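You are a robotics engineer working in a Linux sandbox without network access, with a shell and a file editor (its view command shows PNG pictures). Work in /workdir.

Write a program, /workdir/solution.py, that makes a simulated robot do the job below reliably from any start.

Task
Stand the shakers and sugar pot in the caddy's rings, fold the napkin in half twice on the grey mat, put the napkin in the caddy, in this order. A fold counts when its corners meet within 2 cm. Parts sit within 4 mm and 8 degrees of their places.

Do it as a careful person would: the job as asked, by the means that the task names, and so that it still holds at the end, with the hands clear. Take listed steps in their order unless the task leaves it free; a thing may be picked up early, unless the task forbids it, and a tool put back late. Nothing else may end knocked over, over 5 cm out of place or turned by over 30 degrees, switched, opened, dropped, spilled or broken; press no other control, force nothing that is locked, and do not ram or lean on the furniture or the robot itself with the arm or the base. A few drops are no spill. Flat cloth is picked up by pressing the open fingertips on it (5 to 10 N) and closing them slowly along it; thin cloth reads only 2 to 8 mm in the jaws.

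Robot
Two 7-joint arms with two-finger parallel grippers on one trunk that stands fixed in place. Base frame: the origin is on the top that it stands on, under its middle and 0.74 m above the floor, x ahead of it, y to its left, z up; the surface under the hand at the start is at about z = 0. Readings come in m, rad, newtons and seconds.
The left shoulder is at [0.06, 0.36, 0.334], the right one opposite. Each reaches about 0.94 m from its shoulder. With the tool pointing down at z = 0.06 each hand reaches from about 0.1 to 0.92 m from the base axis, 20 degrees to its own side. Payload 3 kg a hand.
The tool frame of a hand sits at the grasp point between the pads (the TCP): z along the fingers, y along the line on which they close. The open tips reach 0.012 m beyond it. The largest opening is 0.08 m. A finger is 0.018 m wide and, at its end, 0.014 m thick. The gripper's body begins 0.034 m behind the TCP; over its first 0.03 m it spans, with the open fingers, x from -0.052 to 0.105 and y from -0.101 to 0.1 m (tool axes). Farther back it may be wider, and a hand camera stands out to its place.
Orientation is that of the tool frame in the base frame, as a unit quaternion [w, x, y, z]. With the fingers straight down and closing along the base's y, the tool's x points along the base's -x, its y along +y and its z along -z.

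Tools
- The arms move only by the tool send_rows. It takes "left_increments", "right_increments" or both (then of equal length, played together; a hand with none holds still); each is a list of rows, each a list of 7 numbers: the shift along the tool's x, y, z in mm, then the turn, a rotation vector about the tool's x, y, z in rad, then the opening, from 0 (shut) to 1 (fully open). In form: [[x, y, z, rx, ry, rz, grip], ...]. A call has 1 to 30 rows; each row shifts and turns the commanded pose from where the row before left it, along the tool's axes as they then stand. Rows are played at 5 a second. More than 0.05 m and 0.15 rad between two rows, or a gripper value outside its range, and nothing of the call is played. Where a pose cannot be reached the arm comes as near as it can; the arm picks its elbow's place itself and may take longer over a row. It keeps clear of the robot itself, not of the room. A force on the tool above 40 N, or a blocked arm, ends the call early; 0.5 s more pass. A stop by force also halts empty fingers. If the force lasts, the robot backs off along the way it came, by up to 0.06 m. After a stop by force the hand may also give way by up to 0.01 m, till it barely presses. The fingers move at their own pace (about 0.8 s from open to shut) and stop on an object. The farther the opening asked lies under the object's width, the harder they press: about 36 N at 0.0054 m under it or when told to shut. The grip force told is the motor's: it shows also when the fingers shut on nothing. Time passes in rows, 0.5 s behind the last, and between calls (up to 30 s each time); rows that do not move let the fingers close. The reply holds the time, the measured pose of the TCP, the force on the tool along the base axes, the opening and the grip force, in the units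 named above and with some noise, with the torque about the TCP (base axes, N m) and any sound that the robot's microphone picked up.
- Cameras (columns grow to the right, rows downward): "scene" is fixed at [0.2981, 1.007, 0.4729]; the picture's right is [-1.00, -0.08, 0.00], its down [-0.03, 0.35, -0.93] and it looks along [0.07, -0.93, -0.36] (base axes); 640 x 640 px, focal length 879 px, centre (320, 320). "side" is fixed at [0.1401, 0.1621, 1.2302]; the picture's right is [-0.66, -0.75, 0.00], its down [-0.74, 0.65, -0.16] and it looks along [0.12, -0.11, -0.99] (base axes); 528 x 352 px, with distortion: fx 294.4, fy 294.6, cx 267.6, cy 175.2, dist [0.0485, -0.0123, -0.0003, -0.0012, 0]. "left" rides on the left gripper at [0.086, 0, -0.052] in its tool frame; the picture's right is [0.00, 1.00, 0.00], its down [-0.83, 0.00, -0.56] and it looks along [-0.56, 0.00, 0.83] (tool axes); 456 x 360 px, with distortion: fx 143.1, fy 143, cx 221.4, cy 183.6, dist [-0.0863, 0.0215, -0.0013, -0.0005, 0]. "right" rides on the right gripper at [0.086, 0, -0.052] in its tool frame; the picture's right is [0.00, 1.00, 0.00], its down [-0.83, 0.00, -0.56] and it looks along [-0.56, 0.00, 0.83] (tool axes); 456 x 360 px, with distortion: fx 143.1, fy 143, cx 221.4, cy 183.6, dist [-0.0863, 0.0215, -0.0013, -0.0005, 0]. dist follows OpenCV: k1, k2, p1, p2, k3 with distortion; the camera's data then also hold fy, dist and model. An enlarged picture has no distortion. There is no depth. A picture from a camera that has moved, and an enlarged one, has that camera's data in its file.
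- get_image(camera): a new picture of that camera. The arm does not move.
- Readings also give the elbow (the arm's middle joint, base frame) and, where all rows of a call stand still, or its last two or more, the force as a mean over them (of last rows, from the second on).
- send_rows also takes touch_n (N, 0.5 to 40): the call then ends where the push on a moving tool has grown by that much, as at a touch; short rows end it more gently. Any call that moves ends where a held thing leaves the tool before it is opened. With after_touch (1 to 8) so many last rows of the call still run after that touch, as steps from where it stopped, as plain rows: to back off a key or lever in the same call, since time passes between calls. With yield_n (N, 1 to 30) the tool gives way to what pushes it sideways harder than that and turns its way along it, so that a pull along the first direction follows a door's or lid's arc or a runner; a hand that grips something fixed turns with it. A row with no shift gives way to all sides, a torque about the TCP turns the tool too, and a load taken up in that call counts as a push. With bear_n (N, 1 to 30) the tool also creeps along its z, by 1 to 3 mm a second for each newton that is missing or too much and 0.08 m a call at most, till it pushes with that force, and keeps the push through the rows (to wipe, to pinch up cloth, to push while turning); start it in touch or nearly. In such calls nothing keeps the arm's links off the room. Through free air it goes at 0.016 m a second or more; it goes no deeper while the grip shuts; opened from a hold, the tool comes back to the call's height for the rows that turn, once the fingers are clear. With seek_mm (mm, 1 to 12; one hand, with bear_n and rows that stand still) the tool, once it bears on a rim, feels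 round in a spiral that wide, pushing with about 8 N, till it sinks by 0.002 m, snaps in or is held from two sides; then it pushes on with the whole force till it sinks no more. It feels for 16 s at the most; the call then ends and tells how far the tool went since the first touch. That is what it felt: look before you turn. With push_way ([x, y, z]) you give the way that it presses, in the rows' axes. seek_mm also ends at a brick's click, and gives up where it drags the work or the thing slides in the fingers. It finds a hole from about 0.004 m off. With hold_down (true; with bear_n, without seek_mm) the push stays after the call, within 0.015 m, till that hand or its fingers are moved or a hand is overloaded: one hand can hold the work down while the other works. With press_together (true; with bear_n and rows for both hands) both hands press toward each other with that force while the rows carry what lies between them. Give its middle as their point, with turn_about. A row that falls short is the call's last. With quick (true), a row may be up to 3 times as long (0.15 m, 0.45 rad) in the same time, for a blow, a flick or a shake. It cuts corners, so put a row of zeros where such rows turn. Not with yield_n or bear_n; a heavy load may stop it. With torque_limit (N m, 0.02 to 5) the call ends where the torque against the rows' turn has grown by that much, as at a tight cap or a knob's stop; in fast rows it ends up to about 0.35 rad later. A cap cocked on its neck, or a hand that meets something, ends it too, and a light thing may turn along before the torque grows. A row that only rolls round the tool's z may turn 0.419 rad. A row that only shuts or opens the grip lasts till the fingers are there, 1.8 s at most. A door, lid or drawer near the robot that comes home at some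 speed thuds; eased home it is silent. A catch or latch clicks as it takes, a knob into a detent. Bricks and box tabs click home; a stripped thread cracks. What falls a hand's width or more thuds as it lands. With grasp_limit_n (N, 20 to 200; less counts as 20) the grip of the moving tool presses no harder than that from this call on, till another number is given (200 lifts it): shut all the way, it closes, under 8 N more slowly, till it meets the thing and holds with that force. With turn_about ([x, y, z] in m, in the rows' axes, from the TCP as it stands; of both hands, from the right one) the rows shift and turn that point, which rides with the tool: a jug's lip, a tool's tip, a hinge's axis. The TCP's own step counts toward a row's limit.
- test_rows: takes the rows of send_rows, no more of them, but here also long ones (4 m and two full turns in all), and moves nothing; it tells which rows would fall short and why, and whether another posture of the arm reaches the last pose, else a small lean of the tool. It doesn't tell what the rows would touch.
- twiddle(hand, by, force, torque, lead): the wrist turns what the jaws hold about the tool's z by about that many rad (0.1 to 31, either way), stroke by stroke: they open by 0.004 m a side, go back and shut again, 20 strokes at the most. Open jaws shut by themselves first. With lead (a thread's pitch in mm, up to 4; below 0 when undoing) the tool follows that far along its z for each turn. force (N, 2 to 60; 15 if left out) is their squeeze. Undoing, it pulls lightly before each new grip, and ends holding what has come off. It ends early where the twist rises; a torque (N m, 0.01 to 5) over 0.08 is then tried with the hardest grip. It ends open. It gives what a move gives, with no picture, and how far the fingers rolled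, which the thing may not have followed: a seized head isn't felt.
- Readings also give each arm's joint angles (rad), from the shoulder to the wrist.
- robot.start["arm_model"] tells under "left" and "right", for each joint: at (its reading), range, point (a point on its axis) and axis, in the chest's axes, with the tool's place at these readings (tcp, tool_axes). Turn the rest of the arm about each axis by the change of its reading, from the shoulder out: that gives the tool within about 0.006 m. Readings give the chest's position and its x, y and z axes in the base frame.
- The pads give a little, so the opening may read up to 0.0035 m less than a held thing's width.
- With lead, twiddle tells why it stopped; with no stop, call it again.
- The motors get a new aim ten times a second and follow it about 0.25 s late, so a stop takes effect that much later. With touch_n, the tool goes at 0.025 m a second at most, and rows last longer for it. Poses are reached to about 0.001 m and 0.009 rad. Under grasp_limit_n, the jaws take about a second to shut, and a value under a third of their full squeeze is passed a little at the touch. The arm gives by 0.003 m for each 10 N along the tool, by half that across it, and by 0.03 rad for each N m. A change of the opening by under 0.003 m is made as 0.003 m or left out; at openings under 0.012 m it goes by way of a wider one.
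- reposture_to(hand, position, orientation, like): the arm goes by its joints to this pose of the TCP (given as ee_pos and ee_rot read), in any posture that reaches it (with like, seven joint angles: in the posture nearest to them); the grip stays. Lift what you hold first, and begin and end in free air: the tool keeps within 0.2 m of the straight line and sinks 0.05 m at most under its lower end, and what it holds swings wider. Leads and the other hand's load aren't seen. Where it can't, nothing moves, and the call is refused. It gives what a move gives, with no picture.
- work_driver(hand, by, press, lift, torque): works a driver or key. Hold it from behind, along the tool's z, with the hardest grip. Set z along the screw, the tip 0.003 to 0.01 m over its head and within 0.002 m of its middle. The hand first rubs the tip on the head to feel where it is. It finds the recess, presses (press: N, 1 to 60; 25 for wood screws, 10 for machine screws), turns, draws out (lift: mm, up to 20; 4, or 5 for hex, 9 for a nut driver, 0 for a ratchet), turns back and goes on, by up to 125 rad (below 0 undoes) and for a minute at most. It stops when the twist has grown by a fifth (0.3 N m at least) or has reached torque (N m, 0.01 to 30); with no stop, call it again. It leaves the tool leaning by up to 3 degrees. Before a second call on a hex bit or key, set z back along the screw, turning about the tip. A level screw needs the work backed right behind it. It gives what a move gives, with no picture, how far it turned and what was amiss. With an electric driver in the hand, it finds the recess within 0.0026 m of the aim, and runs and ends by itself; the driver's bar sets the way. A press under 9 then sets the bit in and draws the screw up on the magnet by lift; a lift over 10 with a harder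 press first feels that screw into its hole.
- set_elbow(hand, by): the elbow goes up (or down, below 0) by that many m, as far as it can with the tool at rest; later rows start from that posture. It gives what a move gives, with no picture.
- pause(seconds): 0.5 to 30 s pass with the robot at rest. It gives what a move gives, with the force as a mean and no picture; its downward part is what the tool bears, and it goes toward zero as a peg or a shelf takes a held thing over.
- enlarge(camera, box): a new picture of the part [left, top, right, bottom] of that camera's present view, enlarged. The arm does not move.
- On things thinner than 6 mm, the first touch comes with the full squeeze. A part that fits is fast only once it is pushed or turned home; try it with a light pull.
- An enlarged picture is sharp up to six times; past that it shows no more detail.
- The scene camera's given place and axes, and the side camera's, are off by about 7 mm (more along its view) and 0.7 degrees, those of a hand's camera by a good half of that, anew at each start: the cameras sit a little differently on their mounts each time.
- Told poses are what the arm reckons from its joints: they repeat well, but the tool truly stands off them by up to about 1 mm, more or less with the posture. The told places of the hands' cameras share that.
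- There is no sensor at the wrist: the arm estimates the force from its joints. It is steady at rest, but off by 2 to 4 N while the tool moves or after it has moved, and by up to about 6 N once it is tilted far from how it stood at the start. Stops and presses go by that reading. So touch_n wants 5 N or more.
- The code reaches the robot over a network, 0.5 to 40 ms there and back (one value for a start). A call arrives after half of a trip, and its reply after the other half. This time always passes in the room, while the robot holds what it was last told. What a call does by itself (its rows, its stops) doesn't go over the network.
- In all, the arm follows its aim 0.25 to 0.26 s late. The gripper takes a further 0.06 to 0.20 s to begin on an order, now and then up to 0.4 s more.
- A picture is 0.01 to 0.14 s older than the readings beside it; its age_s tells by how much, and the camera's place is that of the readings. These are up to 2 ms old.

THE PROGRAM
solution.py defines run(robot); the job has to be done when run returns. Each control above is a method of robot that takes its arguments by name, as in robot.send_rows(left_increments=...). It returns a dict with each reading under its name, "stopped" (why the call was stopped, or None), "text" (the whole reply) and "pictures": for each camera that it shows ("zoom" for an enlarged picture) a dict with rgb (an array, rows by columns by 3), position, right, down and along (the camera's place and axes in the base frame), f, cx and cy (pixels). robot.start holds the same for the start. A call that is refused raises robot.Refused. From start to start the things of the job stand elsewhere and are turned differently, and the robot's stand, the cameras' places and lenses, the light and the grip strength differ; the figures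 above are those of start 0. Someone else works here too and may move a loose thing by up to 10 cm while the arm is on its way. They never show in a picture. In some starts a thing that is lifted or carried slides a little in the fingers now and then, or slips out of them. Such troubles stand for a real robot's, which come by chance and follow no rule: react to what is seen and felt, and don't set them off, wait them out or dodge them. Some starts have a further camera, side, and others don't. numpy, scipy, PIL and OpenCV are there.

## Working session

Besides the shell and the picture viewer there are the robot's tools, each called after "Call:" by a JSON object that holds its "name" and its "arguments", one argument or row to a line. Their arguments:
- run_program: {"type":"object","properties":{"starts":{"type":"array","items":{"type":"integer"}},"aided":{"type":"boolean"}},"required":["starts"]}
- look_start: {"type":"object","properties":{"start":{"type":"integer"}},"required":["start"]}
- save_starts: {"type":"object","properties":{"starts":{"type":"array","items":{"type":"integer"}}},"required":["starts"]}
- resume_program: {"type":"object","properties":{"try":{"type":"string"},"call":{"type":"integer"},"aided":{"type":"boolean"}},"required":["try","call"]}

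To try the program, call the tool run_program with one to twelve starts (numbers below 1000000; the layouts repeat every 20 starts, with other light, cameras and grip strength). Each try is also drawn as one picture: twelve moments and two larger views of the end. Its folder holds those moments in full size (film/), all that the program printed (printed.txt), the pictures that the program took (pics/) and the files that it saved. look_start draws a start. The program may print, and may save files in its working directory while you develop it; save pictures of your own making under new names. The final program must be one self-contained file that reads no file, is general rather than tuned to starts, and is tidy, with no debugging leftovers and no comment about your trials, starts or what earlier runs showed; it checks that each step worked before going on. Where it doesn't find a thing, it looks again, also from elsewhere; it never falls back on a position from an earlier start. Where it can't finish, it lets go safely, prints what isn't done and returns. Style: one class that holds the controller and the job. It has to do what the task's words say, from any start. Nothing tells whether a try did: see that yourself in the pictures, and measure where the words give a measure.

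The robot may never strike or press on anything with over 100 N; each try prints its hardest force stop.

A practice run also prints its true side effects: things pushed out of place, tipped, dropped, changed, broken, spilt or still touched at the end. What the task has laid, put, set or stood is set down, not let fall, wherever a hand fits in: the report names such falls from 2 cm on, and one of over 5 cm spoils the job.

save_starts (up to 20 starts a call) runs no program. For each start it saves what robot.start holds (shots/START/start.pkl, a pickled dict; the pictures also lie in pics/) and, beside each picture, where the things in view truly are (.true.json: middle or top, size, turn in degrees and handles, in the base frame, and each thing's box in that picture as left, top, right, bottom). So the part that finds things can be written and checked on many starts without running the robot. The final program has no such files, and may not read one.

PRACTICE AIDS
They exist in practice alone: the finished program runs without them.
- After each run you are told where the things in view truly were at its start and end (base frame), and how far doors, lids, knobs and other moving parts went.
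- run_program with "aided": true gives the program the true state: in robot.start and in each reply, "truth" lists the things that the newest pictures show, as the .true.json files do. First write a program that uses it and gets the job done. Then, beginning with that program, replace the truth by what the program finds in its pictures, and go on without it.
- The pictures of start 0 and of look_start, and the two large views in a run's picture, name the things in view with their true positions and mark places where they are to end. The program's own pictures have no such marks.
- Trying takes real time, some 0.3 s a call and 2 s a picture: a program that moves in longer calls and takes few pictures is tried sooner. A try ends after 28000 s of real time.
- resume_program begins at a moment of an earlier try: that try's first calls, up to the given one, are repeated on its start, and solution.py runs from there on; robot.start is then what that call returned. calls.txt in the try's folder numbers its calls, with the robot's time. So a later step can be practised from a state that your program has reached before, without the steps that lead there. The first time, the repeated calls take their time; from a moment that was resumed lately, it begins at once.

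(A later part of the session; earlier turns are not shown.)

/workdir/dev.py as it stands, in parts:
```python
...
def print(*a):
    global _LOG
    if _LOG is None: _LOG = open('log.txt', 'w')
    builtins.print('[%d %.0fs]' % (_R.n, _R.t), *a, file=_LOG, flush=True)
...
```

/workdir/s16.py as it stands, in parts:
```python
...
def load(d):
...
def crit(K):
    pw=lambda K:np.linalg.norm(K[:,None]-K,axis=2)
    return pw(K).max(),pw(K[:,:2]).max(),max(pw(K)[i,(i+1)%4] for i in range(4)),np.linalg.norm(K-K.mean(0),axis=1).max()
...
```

```bash
cd /workdir && cat src/40_napkin.py && cat dev.py
```

```text
# ---------------------------------------------------------------- the napkin

def cloth_mask(view):
    """The pixels that have the napkin's yellow."""
    tint = tints(view, 0.7)
    return (tint[..., 1] > 0.42) & (tint[..., 0] < 0.1 + 0.2 * tint[..., 1])


def hide_caddy(view, mask, caddy):
    """A mask without the pixels that the caddy's rings and walls cover, or their mirror image in its floor."""
    mask, side = np.uint8(mask), 2 * TRAY_HALF + 0.006
    boxes = [(*in_frame(caddy, (-0.145, 0.0)), caddy[2], 0.072, 0.212)]
    boxes += [(*caddy[:2] + (TRAY_HALF - TRAY_WALL / 2) * direction(angle), angle, TRAY_WALL + 0.006, side)
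              for angle in caddy[2] + np.arange(4) * np.pi / 2]
    for box in boxes:
        corners = np.concatenate([at(rectangle(box), z) for z in (2 * CADDY_FLOOR - CADDY_TOP, CADDY_TOP)])
        cv2.fillConvexPoly(mask, cv2.convexHull(np.int32(project(view, corners).round().clip(-5000, 5000))), 0)
    return mask > 0


def outline_of(view, mask, z):
    """The rim of the largest patch of a mask, laid on a level plane: anticlockwise, a point to the millimetre."""
    patch = largest_blob(opened(closed(mask, 1), 1))
    if patch.sum() < 300:
        return None
    fine = cv2.resize(cv2.GaussianBlur(np.float32(patch), (0, 0), 0.7), None, fx=2, fy=2) > 0.5
    rim = max(cv2.findContours(np.uint8(fine), cv2.RETR_EXTERNAL, cv2.CHAIN_APPROX_NONE)[0], key=len)[:, 0]
    rim = on_plane(view, ndimage.gaussian_filter1d(rim / 2 - 0.25, 1.5, axis=0, mode="wrap"), z)
    rim = rim if cv2.contourArea(np.float32(rim), True) > 0 else rim[::-1]
    along = np.r_[0.0, np.cumsum(np.linalg.norm(np.diff(rim, axis=0), axis=1))]
    return np.stack([np.interp(np.arange(0, along[-1], 0.001), along, axis) for axis in rim.T], 1)


def area_of(outline):
    return cv2.contourArea(np.float32(outline))


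def corners_of(outline):
    """The outline's sharp points and blunt extremes, each with its inward direction and how like a corner it is."""
    def bend(span):
        ahead, behind = np.roll(outline, -span, 0) - outline, outline - np.roll(outline, span, 0)
        return wrap(np.arctan2(*ahead.T[::-1]) - np.arctan2(*behind.T[::-1]))

    def leg(index, way):
        points = outline[(index + way * np.arange(4, 26)) % len(outline)]
        return points.mean(0), unit(points[-6:].mean(0) - points[:6].mean(0))

    sharpness = bend(10) + bend(24)
    hull = cv2.convexHull(np.float32(outline))
    corners = []
    for index in np.flatnonzero((sharpness == ndimage.maximum_filter1d(sharpness, 50, mode="wrap")) & (sharpness > 1.3)):
        (a, ahead), (b, behind) = leg(index, 1), leg(index, -1)
        angle = np.arccos(np.clip(ahead @ behind, -1, 1))
        inward, point = unit(ahead + behind), outline[index]
        blunt = 0.01
        if 0.6 < angle < 2.4:
            meet = a + np.linalg.solve(np.array([ahead, -behind]).T, b - a)[0] * ahead
            blunt = length(meet - point)
            point = meet if blunt < 0.004 else point
        sunk = max(0.0, cv2.pointPolygonTest(hull, tuple(point), True))
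        flaws = np.array([(angle - np.pi / 2) / 0.6, (bend(45)[index] - np.pi / 2) / 0.9, blunt / 0.006, sunk / 0.02])
        if flaws @ flaws < 2.0:
            corners.append(Corner(point, inward, np.exp(-flaws @ flaws), index))
    for outward in direction(bounding_box(outline)[2] + np.array([1, 3, 5, 7]) * np.pi / 4):
        index = np.argmax(outline @ outward)
        if all(length(corner.point - outline[index]) > 0.035 for corner in corners):
            corners.append(Corner(outline[index], -outward, 0.0, index))
    return corners


def corner_toward(outline, outward):
    """Where the edges meet at the corner that lies farthest in a direction, whatever the tip itself does."""
    tip = np.argmax(outline @ outward)
    legs = [outline[(tip + way * np.arange(14, 60)) % len(outline)] for way in (1, -1)]
    ways = [unit(leg[-15:].mean(0) - leg[:15].mean(0)) for leg in legs]
    if abs(ways[0] @ ways[1]) > 0.6:
        return outline[tip]
    reach = np.linalg.solve(np.array([ways[0], -ways[1]]).T, legs[1].mean(0) - legs[0].mean(0))[0]
    return legs[0].mean(0) + reach * ways[0]


def quadrangle(outline):
    """The corners of a folded napkin: near right, far right, far left, near left."""
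    angle = bounding_box(outline)[2]
    return np.array([corner_toward(outline, direction(angle + k * np.pi / 4)) for k in (-3, -1, 1, 3)])


def sides_of(points):
    return np.linalg.norm(np.roll(points, -1, 0) - points, axis=1)


def is_flat(corners, share):
    """Whether the napkin lies open, with four good corners, two taut edges and little slack between these."""
    points = np.array([corner.point for corner in sorted(corners, key=lambda c: c.index) if corner.merit > 0.4])
    if share < 0.92 or len(points) != 4:
        return False
    slack = NAPKIN - sides_of(points).reshape(2, 2).min(0)
    return slack.min() < 0.02 and slack.max() < 0.04


def is_folded(outline, folds):
    """Whether an outline is that of the napkin folded in half once or twice, with its corners together."""
    corners = quadrangle(outline)
    excess = sides_of(corners) - NAPKIN * np.array([1 / folds, 0.5] * 2)
    print("shape", folds, (corners * 1000).round().astype(int).tolist(), (excess * 1000).round(), round(area_of(outline) / area_of(corners), 3))  #D
    return -0.03 < excess.min() and excess.max() < 0.025 and abs(area_of(outline) / area_of(corners) - 1) < 0.1


def edge_offset(view, point, outward, z, reach=0.025):
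    """How far beyond a point the cloth ends, over a finger's width; None if it doesn't end within reach."""
    out = np.arange(-reach, reach, 0.0005)
    band = point + out[:, None] * outward + np.linspace(-0.008, 0.008, 9)[:, None, None] * left_of(outward)
    cloth = sample(np.float32(cloth_mask(view)), project(view, at(band, z))) > 0.5
    ends = [out[np.flatnonzero(row)[-1]] for row in cloth if row.any() and not row[-1]]
    return float(np.median(ends)) if len(ends) > 4 else None


def shifted(grip, inward=0.0, along=0.0):
    return grip._replace(place=grip.place + inward * grip.inward + along * grip.along)


def back_to_back(grips):
    """Grips close together, with the hands' backs facing and their wrists leant apart as far as they need."""
    pitch = np.interp(length(grips["right"].place - grips["left"].place), (0.1, 0.16), (0.36, 0.2))
    return {hand: grip._replace(rotation=pointing_down(heading(grip.along), -pitch - more))
            for (hand, grip), more in zip(grips.items(), (0.02, -0.02))}


def far_edge_grips(corners):
    """Grips at the far edge of the halved napkin. Its left end, a loop that stands high, is told from the other corners."""
    left = corners[1] + corners[3] - corners[0]
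    ends = (left + (corners[2] - left) * [0.4, 1.0], corners[1])
    along = unit(ends[1] - ends[0])
    inward = -left_of(along)
    return back_to_back({hand: Grip(end + way * margin * along + DOUBLE_FLAP * inward, inward, way * along, None,
                                    DOUBLE_FLAP, margin, DOUBLE_FLAP + RUN_UP)
                         for hand, end, way, margin in zip(HANDS, ends, (1, -1), DOUBLE_MARGINS)})


def spine_grip(corners):
    """A grip on all layers of the twice folded napkin, at its left edge and toward the second fold."""
    along = unit(corners[2] - corners[3])
    return Grip(corners[2:].mean(0) + SPINE_SHIFT * along - SPINE_FLAP * left_of(along), -left_of(along), along,
                pointing_down(heading(along)), SPINE_FLAP, NAPKIN / 4, SPINE_FLAP + RUN_UP)


def over_edge(grips, ends):
    """The same grips, moved so that the edge which they hold will end on a line between two points."""
    along, (left, right) = unit(ends[1] - ends[0]), grips.values()
    span = min(length(right.place - left.place), length(ends[1] - ends[0]) - left.margin - right.margin)
    middle = np.mean(ends, 0) + (left.margin - right.margin) / 2 * along
    return {hand: grip._replace(place=middle + way * span / 2 * along + grip.flap * left_of(along),
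                                inward=-left_of(along), along=-way * along,
                                rotation=Rotation.from_euler("z", heading(-way * along) - heading(grip.along)) * grip.rotation)
            for (hand, grip), way in zip(grips.items(), (-1, 1))}


def waypoint(grip, ahead, z, opening=0.0, tilt=0.0):
    """The hand some way inward of a grip, with its tips at a height and the inner one higher than the other by tilt."""
    height = TIP_HEIGHT + abs(grip.rotation.apply([0.008, 0.0, 0.0])[2]) + z
    lean = tilt / (max(opening, 0.02) + TIP_THICKNESS)
    return at(grip.place + ahead * grip.inward, height), leaning(grip.rotation, lean, -grip.inward), opening


def astride(grip, layers=1, part=1.0, z=0.0):
    """The waypoint with the inner fingertip pressed on the cloth, and the outer one a part of its gap away."""
    press, tilt = PINCHES[layers]
    return waypoint(grip, -part * grip.gap / 2, z - press, part * grip.gap, tilt)


# ================= dev harness
import pickle, time, builtins, traceback, sys
np.set_printoptions(precision=4, suppress=True, linewidth=220)
_LOG = None
_R = None
def print(*a):
    global _LOG
    if _LOG is None: _LOG = open('log.txt', 'w')
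    builtins.print('[%d %.0fs]' % (_R.n, _R.t), *a, file=_LOG, flush=True)
def say(*a): builtins.print(*a)
class Proxy:
    def __init__(s, robot):
        global _R
        _R = s; s.r = robot; s.start = robot.start; s.Refused = robot.Refused; s.n = 0; s.t = 0; s.truth = robot.start.get('truth'); s.job = None
    def __getattr__(s, name):
        f = getattr(s.r, name)
        def call(**k):
            r = f(**k); s.n += 1; s.t = r.get('t', s.t)
            if r.get('truth'): s.truth = r['truth']
            if r.get('stopped') and 'limit' in r['stopped']: print('STOP', [(np.round(r[h+'_ft_force']).tolist(), np.round(r[h+'_ee_pos'],3).tolist(), r[h+'_grip_width'], np.round(r[h+'_joint angles'],2).tolist()) for h in HANDS if h in r['stopped']])
            if name != 'test_rows':
                extra = [l for l in r['text'].split('\n') if l and not l.startswith(('left_', 'right_', 'chest', 't:', 'left joints', 'right joints', 'stops so far', 'zoom', 'picture'))]
                if extra and name not in ('enlarge', 'get_image'): print('   >>', sys._getframe(2).f_code.co_name, ' | '.join(extra)[:230])
            elif 'fall short' in r['text']: print('   test', r['text'][:110])
            for cam, p in r.get('pictures', {}).items():
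                j = s.job
                pickle.dump({**p, 'truth': r.get('truth'), 'hand': k.get('camera'), 'mount': j.mount.get(k.get('camera'), np.zeros(6)), 'mat': j.mat, 'caddy': j.caddy,
                             'poses': {h: (j.position(h), j.rotation(h).as_matrix(), j.width(h)) for h in HANDS}}, open('p%03d.pkl' % s.n, 'wb'))
                print('   pic', k.get('camera'), sys._getframe(2).f_code.co_name, sys._getframe(1).f_code.co_name)
            return r
        return call
def begin(robot, state=None):
    """state: folder of an earlier try, when resuming"""
    P = Proxy(robot)
    if state:
        st = pickle.load(open(state + '/state.pkl', 'rb')); P.start = pickle.load(open(state + '/start.pkl', 'rb'))
    job = CaddyJob(P); P.job = job
    if state:
        job.__dict__.update(st); job.reading = P.pause(seconds=0.5)
        job.opening = {h: (job.width(h) if job.width(h) > 0.008 else 0.0) for h in HANDS}
    pickle.dump({k: v for k, v in P.start.items()}, open('start.pkl', 'wb'))
    return job
def keep(job):
    pickle.dump({k: v for k, v in job.__dict__.items() if k not in ('robot', 'reading', 'opening', 'lens')}, open('state.pkl', 'wb')); print('KEEP')
def guarded(f):
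    def run(robot):
        try: f(robot)
        except Exception:
            print(traceback.format_exc()); say('EXC', traceback.format_exc().strip().split('\n')[-1][:110])
    return run
def trueK(job, tag, look=True):
    T = _R.r.get_image(camera='side' if 'side' in _R.start['pictures'] else 'scene').get('truth') if look else _R.truth
    if look: _R.n += 1
    for t in T or []:
        if t['name'] == 'napkin':
            K = np.array(t['own_corners']); g = [round(length(K[i] - K[j]) * 1000) for i, j in ((0,1),(2,3),(0,3),(1,2),(0,2),(1,3))]
            print('K', tag, (K * 1000).round().astype(int).tolist(), 'open', t['lies_open'], 'top', t['top_z'], 'gaps', g); return K
def skip_things(job):
    job.find_workplace(); job.locate_caddy(); job.filled = {0, 1, 2}
def snap(job, point, half, cam='scene'):
    v = make_view(_R.start['pictures'][cam]); c = project(v, np.array(point, float)); r = v['f'] * half / length(point - v['eye'])
    size = np.array(v['rgb'].shape[1::-1]); box = np.r_[np.clip(c - r, 0, size - 20), np.clip(c + r, 20, size)]
    job.robot.enlarge(camera=cam, box=box.astype(int).tolist())
def between(job): return (job.position('left') + job.position('right')) / 2
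def variant(first):
    import os
    return max(int(d[:3]) for d in os.listdir('/workdir/runs') if d[:3].isdigit() and os.path.exists('/workdir/runs/' + d + '/calls.txt')) + 1 - first
def layout(job):
    import json
    T = [t['centre'][:2] for t in _R.start['truth'] if t['name'] in ('shaker', 'sugar pot')]
    def d(k):
        S = [t['centre'][:2] for f in ('scene', 'left', 'right') for t in json.load(open('/workdir/shots/%d/pics/000_%s.true.json' % (k, f)))['things'] if t['name'] in ('shaker', 'sugar pot')]
        return sum(min(length(np.subtract(a, b)) for b in S) for a in T)
    return min(range(20), key=d)
def both(job, tag, grips):
    for hand in grips: job.look(hand, job.position(hand)[:2], 0.06, 0.02)
    trueK(job, tag, False); print('tcp', [job.position(h).tolist() for h in HANDS])
def resumed(robot, folders):
    for f in folders:
        if any(abs(float(l.split()[1]) - robot.start['t']) < 0.06 for l in open('/workdir/runs/' + f + '/calls.txt') if l[0].isdigit() and 'enlarge' in l):
            st = pickle.load(open('/workdir/runs/' + f + '/start.pkl', 'rb'))
            if length(np.subtract(st['arm_model']['left']['point'][0], robot.start.get('arm_model', st['arm_model'])['left']['point'][0])) < 1e-6:
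                job = begin(robot, '/workdir/runs/' + f); print('FROM', f); return job
```

```bash
cd /workdir && cat src/60_ctrl.py && cat src/45_hand.py && cat s12.py
```

```text
class CaddyJob:
    """The controller of the two arms and their cameras, and the steps of the job."""

    def __init__(self, robot):
        self.robot = robot
        self.reading = start = robot.start
        self.opening = {hand: FULL_OPENING for hand in HANDS}
        self.shoulder = {hand: np.add(start["arm_model"][hand]["point"][0], start["chest position"]) for hand in HANDS}
        self.lens = {hand: (start["pictures"][hand], *self.pose(hand)) for hand in HANDS}
        self.mount = {hand: np.zeros(6) for hand in HANDS}
        self.mat = self.caddy = self.napkin = None
        self.loose, self.held = [], []
        self.filled = set()
        self.folds = 0
        self.tried, self.stretched = [], False

    # ------------------------------------------------------------ moving

    def position(self, hand):
        return np.array(self.reading[hand + "_ee_pos"])

    def rotation(self, hand):
        return Rotation.from_quat(np.roll(self.reading[hand + "_ee_rot"], -1))

    def width(self, hand):
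        return self.reading[hand + "_grip_width"]

    def bearing(self, hand, place):
        """The direction in which a place lies from the hand's shoulder."""
        return heading(place[:2] - self.shoulder[hand][:2])

    def wrist_turn(self, hand, place, yaw):
        """How far the wrist is turned from the middle of its range with the hand's back facing yaw."""
        return wrap(yaw - self.bearing(hand, place) - WRIST_MIDDLE[hand])

    def reaches(self, hand, position, rotation):
        """A quick estimate of whether the arm can take a pose."""
        wrist = backed_off(position, rotation, 0.207) - self.shoulder[hand]
        turn = self.wrist_turn(hand, position, yaw_of(rotation))
        return length(wrist) < 0.79 and length(wrist[:2]) > 0.33 and abs(turn) < WRIST_RANGE

    def rows_for(self, paths, step, turn):
        """Rows that take hands together through waypoints (position, rotation, opening), and where each row ends.

        None keeps a part of a waypoint as it was.
        """
        now = {hand: (*self.pose(hand), self.opening[hand]) for hand in paths}
        rows, places = ({hand: [] for hand in paths} for _ in range(2))
        for leg in zip(*paths.values()):
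            goal = {hand: [old if new is None else new for old, new in zip(now[hand], (*point, None, None))]
                    for hand, point in zip(paths, leg)}
            shift = {hand: goal[hand][0] - now[hand][0] for hand in paths}
            swing = {hand: (now[hand][1].inv() * goal[hand][1]).as_rotvec() for hand in paths}
            count = int(np.ceil(max(max(length(shift[hand]) / step, length(swing[hand]) / turn, 1) for hand in paths)))
            for hand in paths:
                for k, opening in enumerate(np.linspace(now[hand][2], goal[hand][2], count + 1)[1:]):
                    rotation = now[hand][1] * Rotation.from_rotvec(swing[hand] * k / count)
                    rows[hand].append([*rotation.inv().apply(shift[hand]) * 1000 / count, *swing[hand] / count,
                                       np.clip(opening / FULL_OPENING, 0, 1)])
                    places[hand].append(now[hand][0] + shift[hand] * (k + 1) / count)
            now = goal
        return {hand: np.array(rows[hand]) for hand in paths}, places

    def move(self, paths, step=0.045, turn=0.14, **options):
        """Play waypoints. Returns whether an asked-for touch ended the move; any other stop is an error."""
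        rows, places = self.rows_for(paths, step, turn)
        for first in range(0, len(next(iter(rows.values()))), 30):
            part = {hand: rows[hand][first:first + 30] for hand in paths}
            self.reading = self.robot.send_rows(**{hand + "_increments": part[hand].tolist() for hand in paths},
                                                **options)
            self.opening.update({hand: part[hand][-1, 6] * FULL_OPENING for hand in paths})
            stopped = self.reading["stopped"]
            if stopped and "as was asked" in stopped:
                return True
            if stopped:
                raise RuntimeError(stopped)
            if any(length(self.position(hand) - places[hand][first:first + 30][-1]) > 0.012 for hand in paths):
                raise RuntimeError("an arm fell short of its aim")
        return False

    def route(self, hand, start, end, height):
        """Poses from one to another: up to a height, across with the wrist turning inside its range, and down."""
        shoulder = self.shoulder[hand]
        first, last = (at(position, max(position[2], height)) for position, _ in (start, end))
        yaws = [self.bearing(hand, position) + WRIST_MIDDLE[hand] + self.wrist_turn(hand, position, yaw_of(rotation))
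                for position, rotation in (start, end)]
        leans = [Rotation.from_euler("z", -yaw) * rotation for yaw, (_, rotation) in zip(yaws, (start, end))]
        halfway = Rotation.from_euler("z", np.mean(yaws)) * Rotation.concatenate(leans).mean()
        middle = (first + last) / 2 - shoulder
        middle[:2] *= max(1.0, min(0.42, *(length((p - shoulder)[:2]) for p in (first, last))) / length(middle[:2]))
        return [(first, start[1]), (shoulder + middle, halfway), (last, end[1]), end]

    def pose(self, hand):
        return self.position(hand), self.rotation(hand)

    def travel(self, hand, position, rotation, opening=None, height=CLEAR_HEIGHT, step=0.045):
        up, across, *down = self.route(hand, self.pose(hand), (position, rotation), height)
        self.move({hand: [up, (*across, opening), *down]}, step)

    def lower(self, hand, height, force=6):
        """Go straight down toward a height until the tool or its load touches; whether it did."""
        return self.move({hand: [(at(self.position(hand), height),)]}, touch_n=force)

    def feasible(self, paths):
        rows, _ = self.rows_for(paths, 0.2, 0.6)
        reply = self.robot.test_rows(**{hand + "_increments": rows[hand].tolist() for hand in paths})
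        return "fall short" not in reply["text"]

    def set_opening(self, openings, **options):
        self.move({hand: [(None, None, opening)] * 3 for hand, opening in openings.items()}, **options)

    def attempt(self, action, *arguments, **options):
        """Run a step; whether it went through without trouble."""
        try:
            action(*arguments, **options)
        except (RuntimeError, self.robot.Refused) as trouble:
            print(f"Trouble: {trouble}")
            return False
        return True

    def rest(self, hand):
        """Take a hand to its own side and see to it that the elbow stands upright there."""
        outward = 0.6 if hand == "left" else -0.6
        position, rotation = at(self.shoulder[hand][:2] + 0.38 * direction(outward), 0.3), pointing_down(outward)
        there = (length(self.position(hand) - position) < 0.02
                 or self.attempt(self.travel, hand, position, rotation, FULL_OPENING))
        if not there or np.abs(self.reading[hand + "_joint angles"])[[2, 4]].max() > 0.3:
            turn = self.wrist_turn(hand, position, yaw_of(rotation)) + WRIST_MIDDLE[hand]
            mirror = -1.0 if hand == "left" else 1.0
            self.reading = self.robot.reposture_to(
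                hand=hand, position=position.tolist(), orientation=np.roll(rotation.as_quat(), 1).tolist(),
                like=[mirror * self.bearing(hand, position), 0.0, 0.0, 2.4, 0.0, 0.9, -mirror * turn])

    def park(self, hand):
        """Take a hand out of the other's way; if the other bars it, that one goes first."""
        if not self.attempt(self.rest, hand):
            self.rest(OTHER[hand])
            self.rest(hand)

    def park_both(self):
        for hand in sorted(HANDS, key=lambda hand: self.position(hand)[1] * (1 if hand == "right" else -1)):
            self.attempt(self.park, hand)

    # ------------------------------------------------------------ looking

    def look(self, hand, centre, half, top=0.0):
        """An enlarged view, by a hand's camera, of the box round a place on the table."""
        picture, position, rotation = self.lens[hand]
        points = np.array([at(centre[:2] + half * np.array([x, y]), z)
                           for x in (-1, 0, 1) for y in (-1, 0, 1) for z in (0.0, top)])
        as_at_start = position + (rotation * self.rotation(hand).inv()).apply(points - self.position(hand))
        lens = make_view(picture)
        rays = np.clip((project(lens, as_at_start) - lens["centre"]) / lens["f"], -2, 2)
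        square = (rays ** 2).sum(1, keepdims=True)
        pixels = lens["centre"] + lens["f"] * rays * (1 + picture["dist"][0] * square + picture["dist"][1] * square ** 2)
        size = np.array(picture["rgb"].shape[1::-1])
        low = np.clip(pixels.min(0), 0, size - 40)
        box = np.r_[low, np.clip(pixels.max(0), low + 40, size)]
        zoom = self.robot.enlarge(camera=hand, box=box.astype(int).tolist())["pictures"]["zoom"]
        return make_view(zoom, self.mount[hand])

    def look_from_above(self, hand, centre, half, shift=(0.05, 0.0), yaw=0.0, pitch=0.3, top=0.0):
        self.travel(hand, at(centre[:2] + np.array(shift), 0.33), pointing_down(yaw, pitch), FULL_OPENING)
        return self.look(hand, centre, half, top)

    def find_workplace(self):
        """Find the mat."""
        self.park("left")
        for centre in ((0.4, -0.25), (0.42, -0.15), (0.4, -0.05), (0.4, -0.45), (0.35, 0.1)):
            mat = find_mat(self.look_from_above("right", np.array(centre), 0.45))
            if mat is not None and self.calibrate(mat):
                return
        raise RuntimeError("the mat wasn't found")

    def calibrate(self, mat):
        """Learn from the mat's edges where it is and how the hands' cameras sit on their mounts; whether that worked."""
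        pictures = []
        for hand, shift, yaw, pitch in (("right", (0.1, -0.11), 0.0, 0.45), ("right", (0.1, 0.13), 0.0, 0.35),
                                        ("right", (0.05, 0.08), np.pi / 2, 0.45), ("left", (0.02, 0.23), 0.0, 0.3),
                                        ("left", (0.02, 0.13), -np.pi / 2, 0.3)):
            if hand == "left":
                self.park("right")
            view = self.look_from_above(hand, mat, mat[3:] / 2 + 0.05, shift, yaw, pitch)
            pictures.append((hand, view["picture"]))
        self.park("left")
        mat, mount, share = fit_mounts(pictures, mat)
        if share > 0.4:
            self.mat, self.mount = mat, mount
        return share > 0.4


# ---------------------------------------------------------------- the hand's room

def hand_points(opening):
    """Points on the fingers, body, camera and wrist, in the tool frame."""
    def block(xs, ys, zs):
        return np.stack(np.meshgrid(xs, ys, zs), -1).reshape(-1, 3)

    across = np.linspace(-0.101, 0.101, 15)
    parts = [block((-0.009, 0.009), np.outer((-1, 1), (opening / 2, opening / 2 + thick)).ravel(), z)
             for z, thick in ((0.012, 0.014), (-0.011, 0.02), (-0.034, 0.028))]
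    parts += [block((-0.02, 0.0, 0.02), across, -0.034), block((-0.032, 0.032), across, (-0.05, -0.08, -0.11)),
              block(-0.052, (-0.02, 0.02), (-0.05, -0.085)),
              block((0.05, 0.07, 0.088, 0.105), (-0.015, 0.015), (-0.047, -0.066))]
    parts += [circle(np.zeros(2), 0.05, z, 10)[0] for z in (-0.12, -0.17, -0.22, -0.27)]
    return np.concatenate(parts)


def clearance(points, posts, fence):
    """Least distance of some points from upright posts (x, y, radius, bottom, top) and from the plane x = fence."""
    posts = np.asarray(posts, float)[:, None]
    beside = np.linalg.norm(points[:, :2] - posts[..., :2], axis=2) - posts[..., 2]
    above = np.maximum(points[:, 2] - posts[..., 4], posts[..., 3] - points[:, 2])
    return min(np.maximum(beside, above).min(), fence - points[:, 0].max())


def swept(points, poses):
    """Where points of the tool frame pass on the way through poses (position, rotation)."""
    passed = []
    for (a, first), (b, second) in zip(poses, poses[1:]):
        swing = (first.inv() * second).as_rotvec()
        for part in np.linspace(0, 1, 2 + int(length(b - a) / 0.015 + length(swing) / 0.15)):
            passed.append(a + part * (b - a) + (first * Rotation.from_rotvec(part * swing)).apply(points))
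    return np.concatenate(passed)


def backed_off(position, rotation, distance=0.1):
    return position - rotation.apply(distance * UP)


def yaw_of(rotation):
    return heading(rotation.apply([-1.0, 0.0, 0.0]))
# s12.py runs: spread and B,C,D - A at every stage after fold 2
import sys,glob,re,ast,numpy as np
f=lambda v:'(%d %d %d)'%tuple(np.round(v))
for d in sorted(sum([glob.glob(f'/workdir/runs/{a}*') for a in sys.argv[1:] if a[0]!='-'],[]),key=lambda d:(d[:17],int(d.split('start')[1]))):
    L=open(d+'/log.txt').read().split('\n'); E=[]; s=d[23:]; tcp=None
    for l in L:
        m=re.search(r'K (\w+) (\[\[.*\]\])',l)
        if m: E.append((m.group(1),np.array(ast.literal_eval(m.group(2))),tcp))
        elif '] tcp ' in l: tcp=np.array(ast.literal_eval(l.split('tcp ')[1]))*1000
        elif '] VAR' in l: s+=' '+re.sub(r'0\.0|[(), ]+',' ',l.split('VAR')[1]).replace('  ',' ').strip()+':'
        elif 'w pinch' in l: E.append(('w',ast.literal_eval(l.split('pinch ')[1]),0))
        elif 'Trouble' in l: E.append(('T',0,0))
    tags=[e[0] for e in E]; s+=' n%d'%tags.count('seen0')
    if 'seen1' in tags:
        i=len(tags)-1-tags[::-1].index('seen1'); h=max(j for j in range(i) if tags[j]=='held'); K,T=E[h][1:]
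        B=np.argmin(np.linalg.norm(K-T[0],axis=1)); C=np.argmin(np.linalg.norm(K-T[1],axis=1)); A,D=sorted(set(range(4))-{B,C},key=lambda j:E[i][1][j,0])[:2]
        K=E[i][1]; s+=' F1 %d,%d'%(np.linalg.norm(K[B]-K[A]),np.linalg.norm(K[C]-K[D])); on=False
        for t,K,T in E[i+1:]:
            on=on or t=='seen2'
            if t=='T': s+=' T'
            if not on or t=='T': continue
            if t=='w': s+=' w%d'%(K[0]*1e4); continue
            sp=np.linalg.norm(K[:,None]-K,axis=2).max()
            if t=='seen2': s+=' |'+(''.join(f(K[j]-K[A]) for j in (B,C,D)) if '-s' not in sys.argv else '')+' %d'%sp
            elif '-i' in sys.argv: s+=' %s%d'%(t[0],sp)
    tr=[l.split('Trouble:')[1][:60] for l in L if 'Trouble' in l]
    print(s,*(['T%d'%len(tr),tr[-1]] if tr else []))
```

```bash
cd /workdir && cat s24.py; python3 s24.py 137 | cut -c1-220; python3 s12.py 137 136 | cut -c1-200
```

```text
# s24.py runs: slide of A along the fold-2 landing
from s16 import *
for d in sorted(glob.glob(f'/workdir/runs/{sys.argv[1]}*')):
    E=load(d)
    if not E: continue
    L=open(d+'/log.txt').read(); m=[K for t,K in E if t=='mid'][0]; s2=[K for t,K in E if t=='seen2'][0]
    print(d[23:],[int(K[0,0]-m[0,0]) for t,K in E if t in('ld','laid')][:-1],'chase',[round(float(x)*1e3) for x in re.findall(r'CHASE (.*)',L)], 'cor-B',[(np.array([float(a),float(b)])-K[1,:2]).astype(int).tolist() for (a,b),K in zip(re.findall(r'w cor \[ *(\S+) +(\S+)\]',L),[K for t,K in E if t=='ld'])][2:], 'D-A',(s2[3]-s2[0])[:2],'C-A',(s2[2]-s2[0])[:2])
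40 [-1, -1, -1, -1, -5] chase [] cor-B [[1, 3], [49, -9]] D-A [-3 -7] C-A [-14  -6]
41 [0, 0, 0, 0, 0] chase [] cor-B [[-1, 1], [0, 2]] D-A [-6 -3] C-A [-10  -6]
42 [-2, -2, -2, -2, -4] chase [] cor-B [[0, 3], [0, -2]] D-A [  4 -10] C-A [ -6 -10]
43 [0, 0, 0, 0, 0] chase [] cor-B [[2, 13], [3, 8]] D-A [  5 -15] C-A [ -4 -14]
44 [0, 0, 0, 0, 0] chase [] cor-B [[2, 0], [0, 1]] D-A [ 2 -9] C-A [-9 -6]
45 [-4, -4, -4, -4, -4, -7] chase [5] cor-B [[-1, 2], [-1, 1], [1, 1]] D-A [  8 -11] C-A [-9 -9]
46 [-2, -2, -2, -2, -2] chase [] cor-B [[1, 3], [3, -1]] D-A [  6 -12] C-A [ -1 -12]
47 [0, 0, 0, 0, -8] chase [] cor-B [[-2, 5], [-3, 7]] D-A [-18  -3] C-A [-28 -13]
48 [-3, -3, -3, -3, -3, -6] chase [4] cor-B [[0, 0], [-1, 0], [-1, 0]] D-A [  3 -14] C-A [-9 -8]
49 [-3, -3, -3, -3, -3] chase [] cor-B [[2, 3], [2, 0]] D-A [ 2 -8] C-A [ -9 -17]
50 [-14, -14, -14, -14, -15, -12] chase [15] cor-B [[1, 12], [2, 6], [1, 4]] D-A [-12  -4] C-A [-22  -2]
51 [0, 0, 0, 0, -4] chase [] cor-B [[0, -20], [4, -14]] D-A [-8 -4] C-A [12 -5]
40 n3 F1 11,14 |(-7 -5 0)(-8 -8 1)(0 -11 12) 16 w34 |(-12 7 0)(-13 3 1)(-9 -1 9) 13
41 n3 F1 12,16 |(-14 -2 0)(2 8 2)(14 -1 13) 30 w22 |(-14 0 -1)(-2 12 -3)(6 12 9) 25
42 n3 F1 13,23 |(-8 -10 1)(-2 -15 4)(-9 -6 10) 15 w32 |(-12 -3 0)(-7 -8 3)(-11 1 10) 14
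43 n2 F1 13,19 |(-13 -3 0)(-5 -13 0)(2 -6 17) 22 w32 |(-15 1 0)(-6 -7 0)(0 1 16) 21
44 n3 F1 14,10 |(-7 -11 1)(-4 -18 7)(2 -12 6) 19 w44 |(-9 -5 0)(-8 -10 7)(-1 -3 6) 14
45 n3 F1 11,37 |(-10 -2 0)(6 -11 0)(0 8 11) 22 w28 |(-11 1 0)(7 -4 2)(-2 20 11) 27
46 n3 F1 13,12 |(-11 -6 0)(9 -18 0)(11 -21 17) 31 w32 |(-39 4 0)(-25 -11 0)(-17 -16 0) 39
47 n3 F1 13,18 |(-8 -6 1)(-7 -2 4)(4 -9 17) 20 w36 |(-10 -2 0)(-8 4 4)(-1 3 17) 19
48 n3 F1 13,11 |(-5 -11 1)(-3 -13 11)(6 -15 12) 20 w25 T |(-11 -2 0)(-13 8 9)(-5 10 9) 17 T1  stopped in row 5 (left hand): the force on the tool passed 
49 n3 F1 13,15 |(-10 -5 0)(-13 -9 0)(-5 -3 12) 15 w32 |(-13 -2 0)(-17 -4 0)(-13 2 9) 17
50 n3 F1 12,16 |(-12 -6 0)(-17 3 0)(5 -5 16) 28 w28 T |(-24 16 0)(-29 25 1)(-38 41 6) 56 T1  stopped in row 3 (left hand): the force on the tool passed 
51 n4
40 0: n3 F1 13,18 |(-13 -3 0)(-14 -6 0)(-3 -7 10) 15 w31 |(-14 -2 0)(-13 -6 1)(-2 -11 10) 18
41 1: n3 F1 13,12 |(-11 -5 0)(-10 -6 1)(-6 -3 12) 13 w28 |(-15 4 0)(-14 -2 0)(-13 0 4) 15
42 0: n3 F1 12,14 |(-9 -8 0)(-6 -10 1)(4 -10 15) 19 w25 |(-11 1 1)(-7 0 2)(0 5 13) 16
43 1: n3 F1 15,11 |(-8 -12 1)(-4 -14 4)(5 -15 12) 19 w28 |(-14 3 0)(-11 3 1)(-5 3 8) 14
44 0: n3 F1 11,13 |(-6 -9 1)(-9 -6 1)(2 -9 14) 17 w28 |(-13 4 0)(-16 5 0)(-11 0 8) 16
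45 1: n3 F1 12,14 |(-12 -8 0)(-9 -9 11)(8 -11 15) 25 w23 T |(-17 5 0)(-14 11 10)(11 12 17) 33 T1  stopped in row 4 (left hand): the force on the tool passed 
46 0: n3 F1 11,15 |(-7 -10 1)(-1 -12 1)(6 -12 9) 16 w47 |(-11 -4 0)(-12 3 0)(-9 2 7) 12
47 1: n2 F1 14,10 |(-8 -10 0)(-28 -13 4)(-18 -3 13) 31 w28 |(-13 1 7)(-40 16 0)(-35 26 1) 43
48 0: n3 F1 11,14 |(-9 -5 0)(-9 -8 1)(3 -14 13) 19 w36 |(-12 -2 0)(-14 -3 0)(-1 -5 12) 17
49 1: n2 F1 15,17 |(-11 -10 0)(-9 -17 0)(2 -8 15) 20 w32 |(-15 -2 0)(-14 -6 0)(-8 4 12) 16
50 0: n3 F1 14,11 |(-14 -9 0)(-22 -2 2)(-12 -4 6) 22 w28 |(-16 -5 1)(-28 7 0)(-20 8 6) 28
51 1: n4 F1 11,28 |(-3 13 1)(12 -5 0)(-8 -4 17) 26 w34 |(-2 20 0)(2 3 1)(-19 10 11) 24
```

```bash
cd /workdir; cat s16.py
```

```text
# s16.py runs: pass rates by several criteria (fold 1, mat, tray)
import sys,glob,re,ast,numpy as np
def load(d):
    L=open(d+'/log.txt').read().split('\n'); E=[]; tcp=None
    for l in L:
        m=re.search(r'K (\w+) (\[\[.*\]\])',l)
        if m: E.append((m.group(1),np.array(ast.literal_eval(m.group(2))),tcp))
        elif '] tcp ' in l: tcp=np.array(ast.literal_eval(l.split('tcp ')[1]))*1000
    tags=[e[0] for e in E]
    if 'seen1' not in tags or 'seen2' not in tags: return None
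    i=len(tags)-1-tags[::-1].index('seen1'); h=max(j for j in range(i) if tags[j]=='held'); K,T=E[h][1:]
    B=np.argmin(np.linalg.norm(K-T[0],axis=1)); C=np.argmin(np.linalg.norm(K-T[1],axis=1)); A,D=sorted(set(range(4))-{B,C},key=lambda j:E[i][1][j,0])[:2]
    return [(t,K[[A,B,C,D]]) for t,K,_ in E[i:]]
def crit(K):
    pw=lambda K:np.linalg.norm(K[:,None]-K,axis=2)
    return pw(K).max(),pw(K[:,:2]).max(),max(pw(K)[i,(i+1)%4] for i in range(4)),np.linalg.norm(K-K.mean(0),axis=1).max()
if __name__=='__main__':
  for a in sys.argv[1:]:
    R=[];X=[]
    for d in glob.glob(f'/workdir/runs/{a}*'):
        E=load(d)
        if not E: continue
        S=[K for t,K in E if t=='seen2']; K=E[0][1]
        R.append([max(np.linalg.norm(K[0]-K[1]),np.linalg.norm(K[2]-K[3])),*crit(S[0]),*crit(S[-1])]); X.append([(k[1:]-k[0]).ravel() for k in (S[0],S[-1])])
    R=np.array(R); X=np.array(X); print(a,len(R),'pass F1 | mat 3d xy ring centre | tray', (R<=20).sum(0), 'median',np.median(R,0).round())
    ok=np.abs(X).max((1,2))<50; print('  mean',X[ok].mean(0).round().astype(int).tolist(),'\n  std ',X[ok].std(0).round().astype(int).tolist())
```

```bash
cd /workdir && cat > s26.py <<'E'
# s26.py runs: free corners as seen before fold 1 against the result
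from s16 import *
out=[]
for d in sorted(sum([glob.glob(f'/workdir/runs/{a}*') for a in sys.argv[1:]],[])):
    L=open(d+'/log.txt').read(); E=load(d)
    F=[]
    for m in re.finditer(r'w free (\w+) \[.*?\] \[(.*)\]',L):
        c=[(float(a),float(b),float(q)) for a,b,q in re.findall(r'array\(\[ *(\S+), +(\S+?)\]\), (?:np.float64\()?([\d.]+)',m.group(2))]
        F.append(max(c,key=lambda c:c[2]) if c else (0,0,0))
    for k in range(0,len(F)-1,2):
        l,r=F[k],F[k+1]; last=k==len(F)-2
        s='%s try%d span %d m %.2f %.2f dy %d'%(d[14:].replace('start',''),k//2,np.hypot(l[0]-r[0],l[1]-r[1]),l[2],r[2],r[1]-l[1])
        if last and E:
            K=E[0][1]; S=[K for t,K in E if t=='seen2']
            s+=' F1 %d %d mat %d tray %d'%(np.linalg.norm(K[0]-K[1]),np.linalg.norm(K[2]-K[3]),crit(S[0])[0],crit(S[-1])[0])
        out.append((np.hypot(l[0]-r[0],l[1]-r[1]),s))
for _,s in sorted(out): print(s)
E
python3 s26.py 131 132 133 135 136 137
```

```text
136_51 try1 span 297 m 0.89 0.69 dy -12
136_51 try0 span 298 m 0.90 0.74 dy -12
137_51 try0 span 299 m 0.90 0.63 dy -11
135_47 try0 span 300 m 0.87 0.73 dy -12
135_47 try1 span 302 m 0.91 0.73 dy -14
135_48 try0 span 303 m 0.91 0.75 dy -25
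136_45 try0 span 304 m 0.92 0.00 dy -5
137_43 try0 span 306 m 0.90 0.00 dy -5
137_47 try0 span 306 m 0.87 0.00 dy -7
131_27 try0 span 306 m 0.89 0.54 dy -8
137_51 try1 span 308 m 0.91 0.39 dy -8
136_45 try1 span 310 m 0.93 0.50 dy -3 F1 11 37 mat 22 tray 27
133_27 try0 span 315 m 0.90 0.42 dy -7 F1 12 10 mat 26 tray 25
133_26 try0 span 328 m 0.93 0.95 dy -5 F1 18 21 mat 24 tray 23
133_21 try0 span 328 m 0.89 0.72 dy -7 F1 12 21 mat 21 tray 20
136_43 try0 span 328 m 0.89 0.85 dy -7 F1 13 19 mat 22 tray 21
137_51 try2 span 329 m 0.90 0.98 dy 1 F1 11 28 mat 26 tray 24
136_51 try2 span 329 m 0.92 0.94 dy 5
137_46 try0 span 329 m 0.91 0.66 dy -5 F1 11 15 mat 16 tray 12
132_21 try0 span 330 m 0.90 0.95 dy 0 F1 11 15 mat 38 tray 31
136_40 try0 span 330 m 0.93 0.90 dy -1 F1 11 14 mat 16 tray 13
136_41 try0 span 330 m 0.91 0.96 dy 1 F1 12 16 mat 30 tray 25
132_31 try0 span 330 m 0.90 0.74 dy -4 F1 13 17 mat 17 tray 19
135_45 try0 span 330 m 0.92 0.69 dy -6 F1 12 14 mat 18 tray 14
131_29 try0 span 331 m 0.89 0.90 dy 0 F1 11 14 mat 13 tray 14
132_27 try0 span 331 m 0.91 0.91 dy 0 F1 11 14 mat 16 tray 14
131_26 try0 span 331 m 0.90 0.94 dy -1 F1 13 16 mat 15 tray 14
132_29 try0 span 331 m 0.89 0.90 dy -2 F1 11 15 mat 22 tray 29
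135_42 try0 span 331 m 0.88 0.93 dy 2 F1 11 16 mat 20 tray 21
137_48 try0 span 331 m 0.91 0.94 dy 2 F1 11 14 mat 19 tray 17
135_44 try0 span 331 m 0.89 0.73 dy -3 F1 12 13 mat 19 tray 15
137_42 try0 span 331 m 0.89 0.70 dy -5 F1 12 14 mat 19 tray 16
133_25 try0 span 331 m 0.87 0.71 dy -7 F1 13 17 mat 22 tray 22
135_46 try0 span 331 m 0.92 0.71 dy -7 F1 15 16 mat 22 tray 19
136_42 try0 span 331 m 0.90 0.89 dy 7 F1 13 23 mat 15 tray 14
137_49 try0 span 331 m 0.89 0.77 dy -8 F1 15 17 mat 20 tray 16
135_53 try0 span 331 m 0.86 0.92 dy 10 F1 11 16 mat 11 tray 18
133_20 try0 span 332 m 0.88 0.94 dy 0 F1 10 14 mat 21 tray 17
133_22 try0 span 332 m 0.85 0.89 dy 0 F1 11 15 mat 16 tray 21
136_50 try0 span 332 m 0.89 0.91 dy 0 F1 12 16 mat 28 tray 56
131_21 try0 span 332 m 0.93 0.94 dy -1 F1 11 14 mat 32 tray 30
131_23 try0 span 332 m 0.89 0.83 dy -1 F1 13 15 mat 10 tray 11
131_24 try0 span 332 m 0.87 0.93 dy -1 F1 11 17 mat 17 tray 19
132_22 try0 span 332 m 0.86 0.94 dy 1 F1 11 18 mat 22 tray 20
133_31 try0 span 332 m 0.86 0.91 dy 1 F1 11 16 mat 18 tray 20
137_40 try0 span 332 m 0.92 0.95 dy -2 F1 13 18 mat 15 tray 18
137_44 try0 span 332 m 0.88 0.90 dy 2 F1 11 13 mat 17 tray 16
133_24 try0 span 332 m 0.92 0.96 dy 3 F1 12 15 mat 30 tray 41
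132_20 try0 span 332 m 0.90 0.85 dy 4 F1 12 20 mat 25 tray 21
131_22 try0 span 333 m 0.89 0.91 dy 0 F1 9 15 mat 21 tray 17
136_47 try0 span 333 m 0.92 0.75 dy 0 F1 13 18 mat 20 tray 19
131_28 try0 span 333 m 0.88 0.91 dy 2 F1 13 14 mat 22 tray 22
131_31 try0 span 333 m 0.90 0.94 dy -2 F1 13 15 mat 17 tray 20
132_30 try0 span 333 m 0.91 0.93 dy -2 F1 12 18 mat 23 tray 26
136_49 try0 span 333 m 0.88 0.92 dy 2 F1 13 15 mat 15 tray 17
131_20 try0 span 333 m 0.88 0.92 dy 4 F1 13 25 mat 15 tray 16
133_29 try0 span 333 m 0.93 0.89 dy 4 F1 10 20 mat 14 tray 18
136_46 try0 span 333 m 0.91 0.94 dy 4 F1 13 12 mat 31 tray 39
137_45 try0 span 333 m 0.90 0.89 dy -9 F1 12 14 mat 25 tray 33
132_23 try0 span 334 m 0.87 0.93 dy 0 F1 13 13 mat 18 tray 20
135_41 try0 span 334 m 0.88 0.97 dy 0 F1 13 13 mat 11 tray 24
131_25 try0 span 334 m 0.87 0.98 dy 1 F1 12 12 mat 22 tray 25
132_28 try0 span 334 m 0.88 0.87 dy 1 F1 14 15 mat 16 tray 27
132_24 try0 span 334 m 0.90 0.90 dy 3 F1 14 15 mat 15 tray 15
131_27 try1 span 334 m 0.91 0.64 dy -6 F1 11 11 mat 15 tray 13
133_23 try0 span 334 m 0.90 0.95 dy -6 F1 14 15 mat 14 tray 14
133_28 try0 span 335 m 0.88 0.96 dy -1 F1 12 15 mat 25 tray 17
135_47 try2 span 335 m 0.89 0.83 dy 2 F1 9 13 mat 28 tray 30
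135_48 try1 span 335 m 0.90 0.93 dy 2 F1 14 14 mat 14 tray 24
132_25 try0 span 335 m 0.89 0.92 dy -6 F1 11 16 mat 31 tray 32
136_48 try0 span 336 m 0.93 0.85 dy -1 F1 13 11 mat 20 tray 17
136_44 try0 span 337 m 0.86 0.93 dy -2 F1 14 10 mat 19 tray 14
133_30 try0 span 337 m 0.88 0.83 dy -3 F1 10 11 mat 19 tray 26
131_30 try0 span 337 m 0.89 0.80 dy -5 F1 11 7 mat 19 tray 18
135_40 try0 span 337 m 0.90 0.77 dy -6 F1 12 10 mat 14 tray 12
137_41 try0 span 337 m 0.91 0.85 dy -7 F1 13 12 mat 13 tray 15
137_50 try0 span 337 m 0.90 0.89 dy -8 F1 14 11 mat 22 tray 28
135_50 try0 span 338 m 0.89 0.81 dy -5 F1 14 12 mat 13 tray 10
132_26 try0 span 338 m 0.88 0.73 dy -7 F1 13 12 mat 30 tray 27
137_43 try1 span 338 m 0.90 0.75 dy 7 F1 15 11 mat 19 tray 14
137_47 try1 span 339 m 0.90 0.76 dy 5 F1 14 10 mat 31 tray 43
135_49 try0 span 339 m 0.92 0.90 dy -8 F1 15 15 mat 211 tray 211
```

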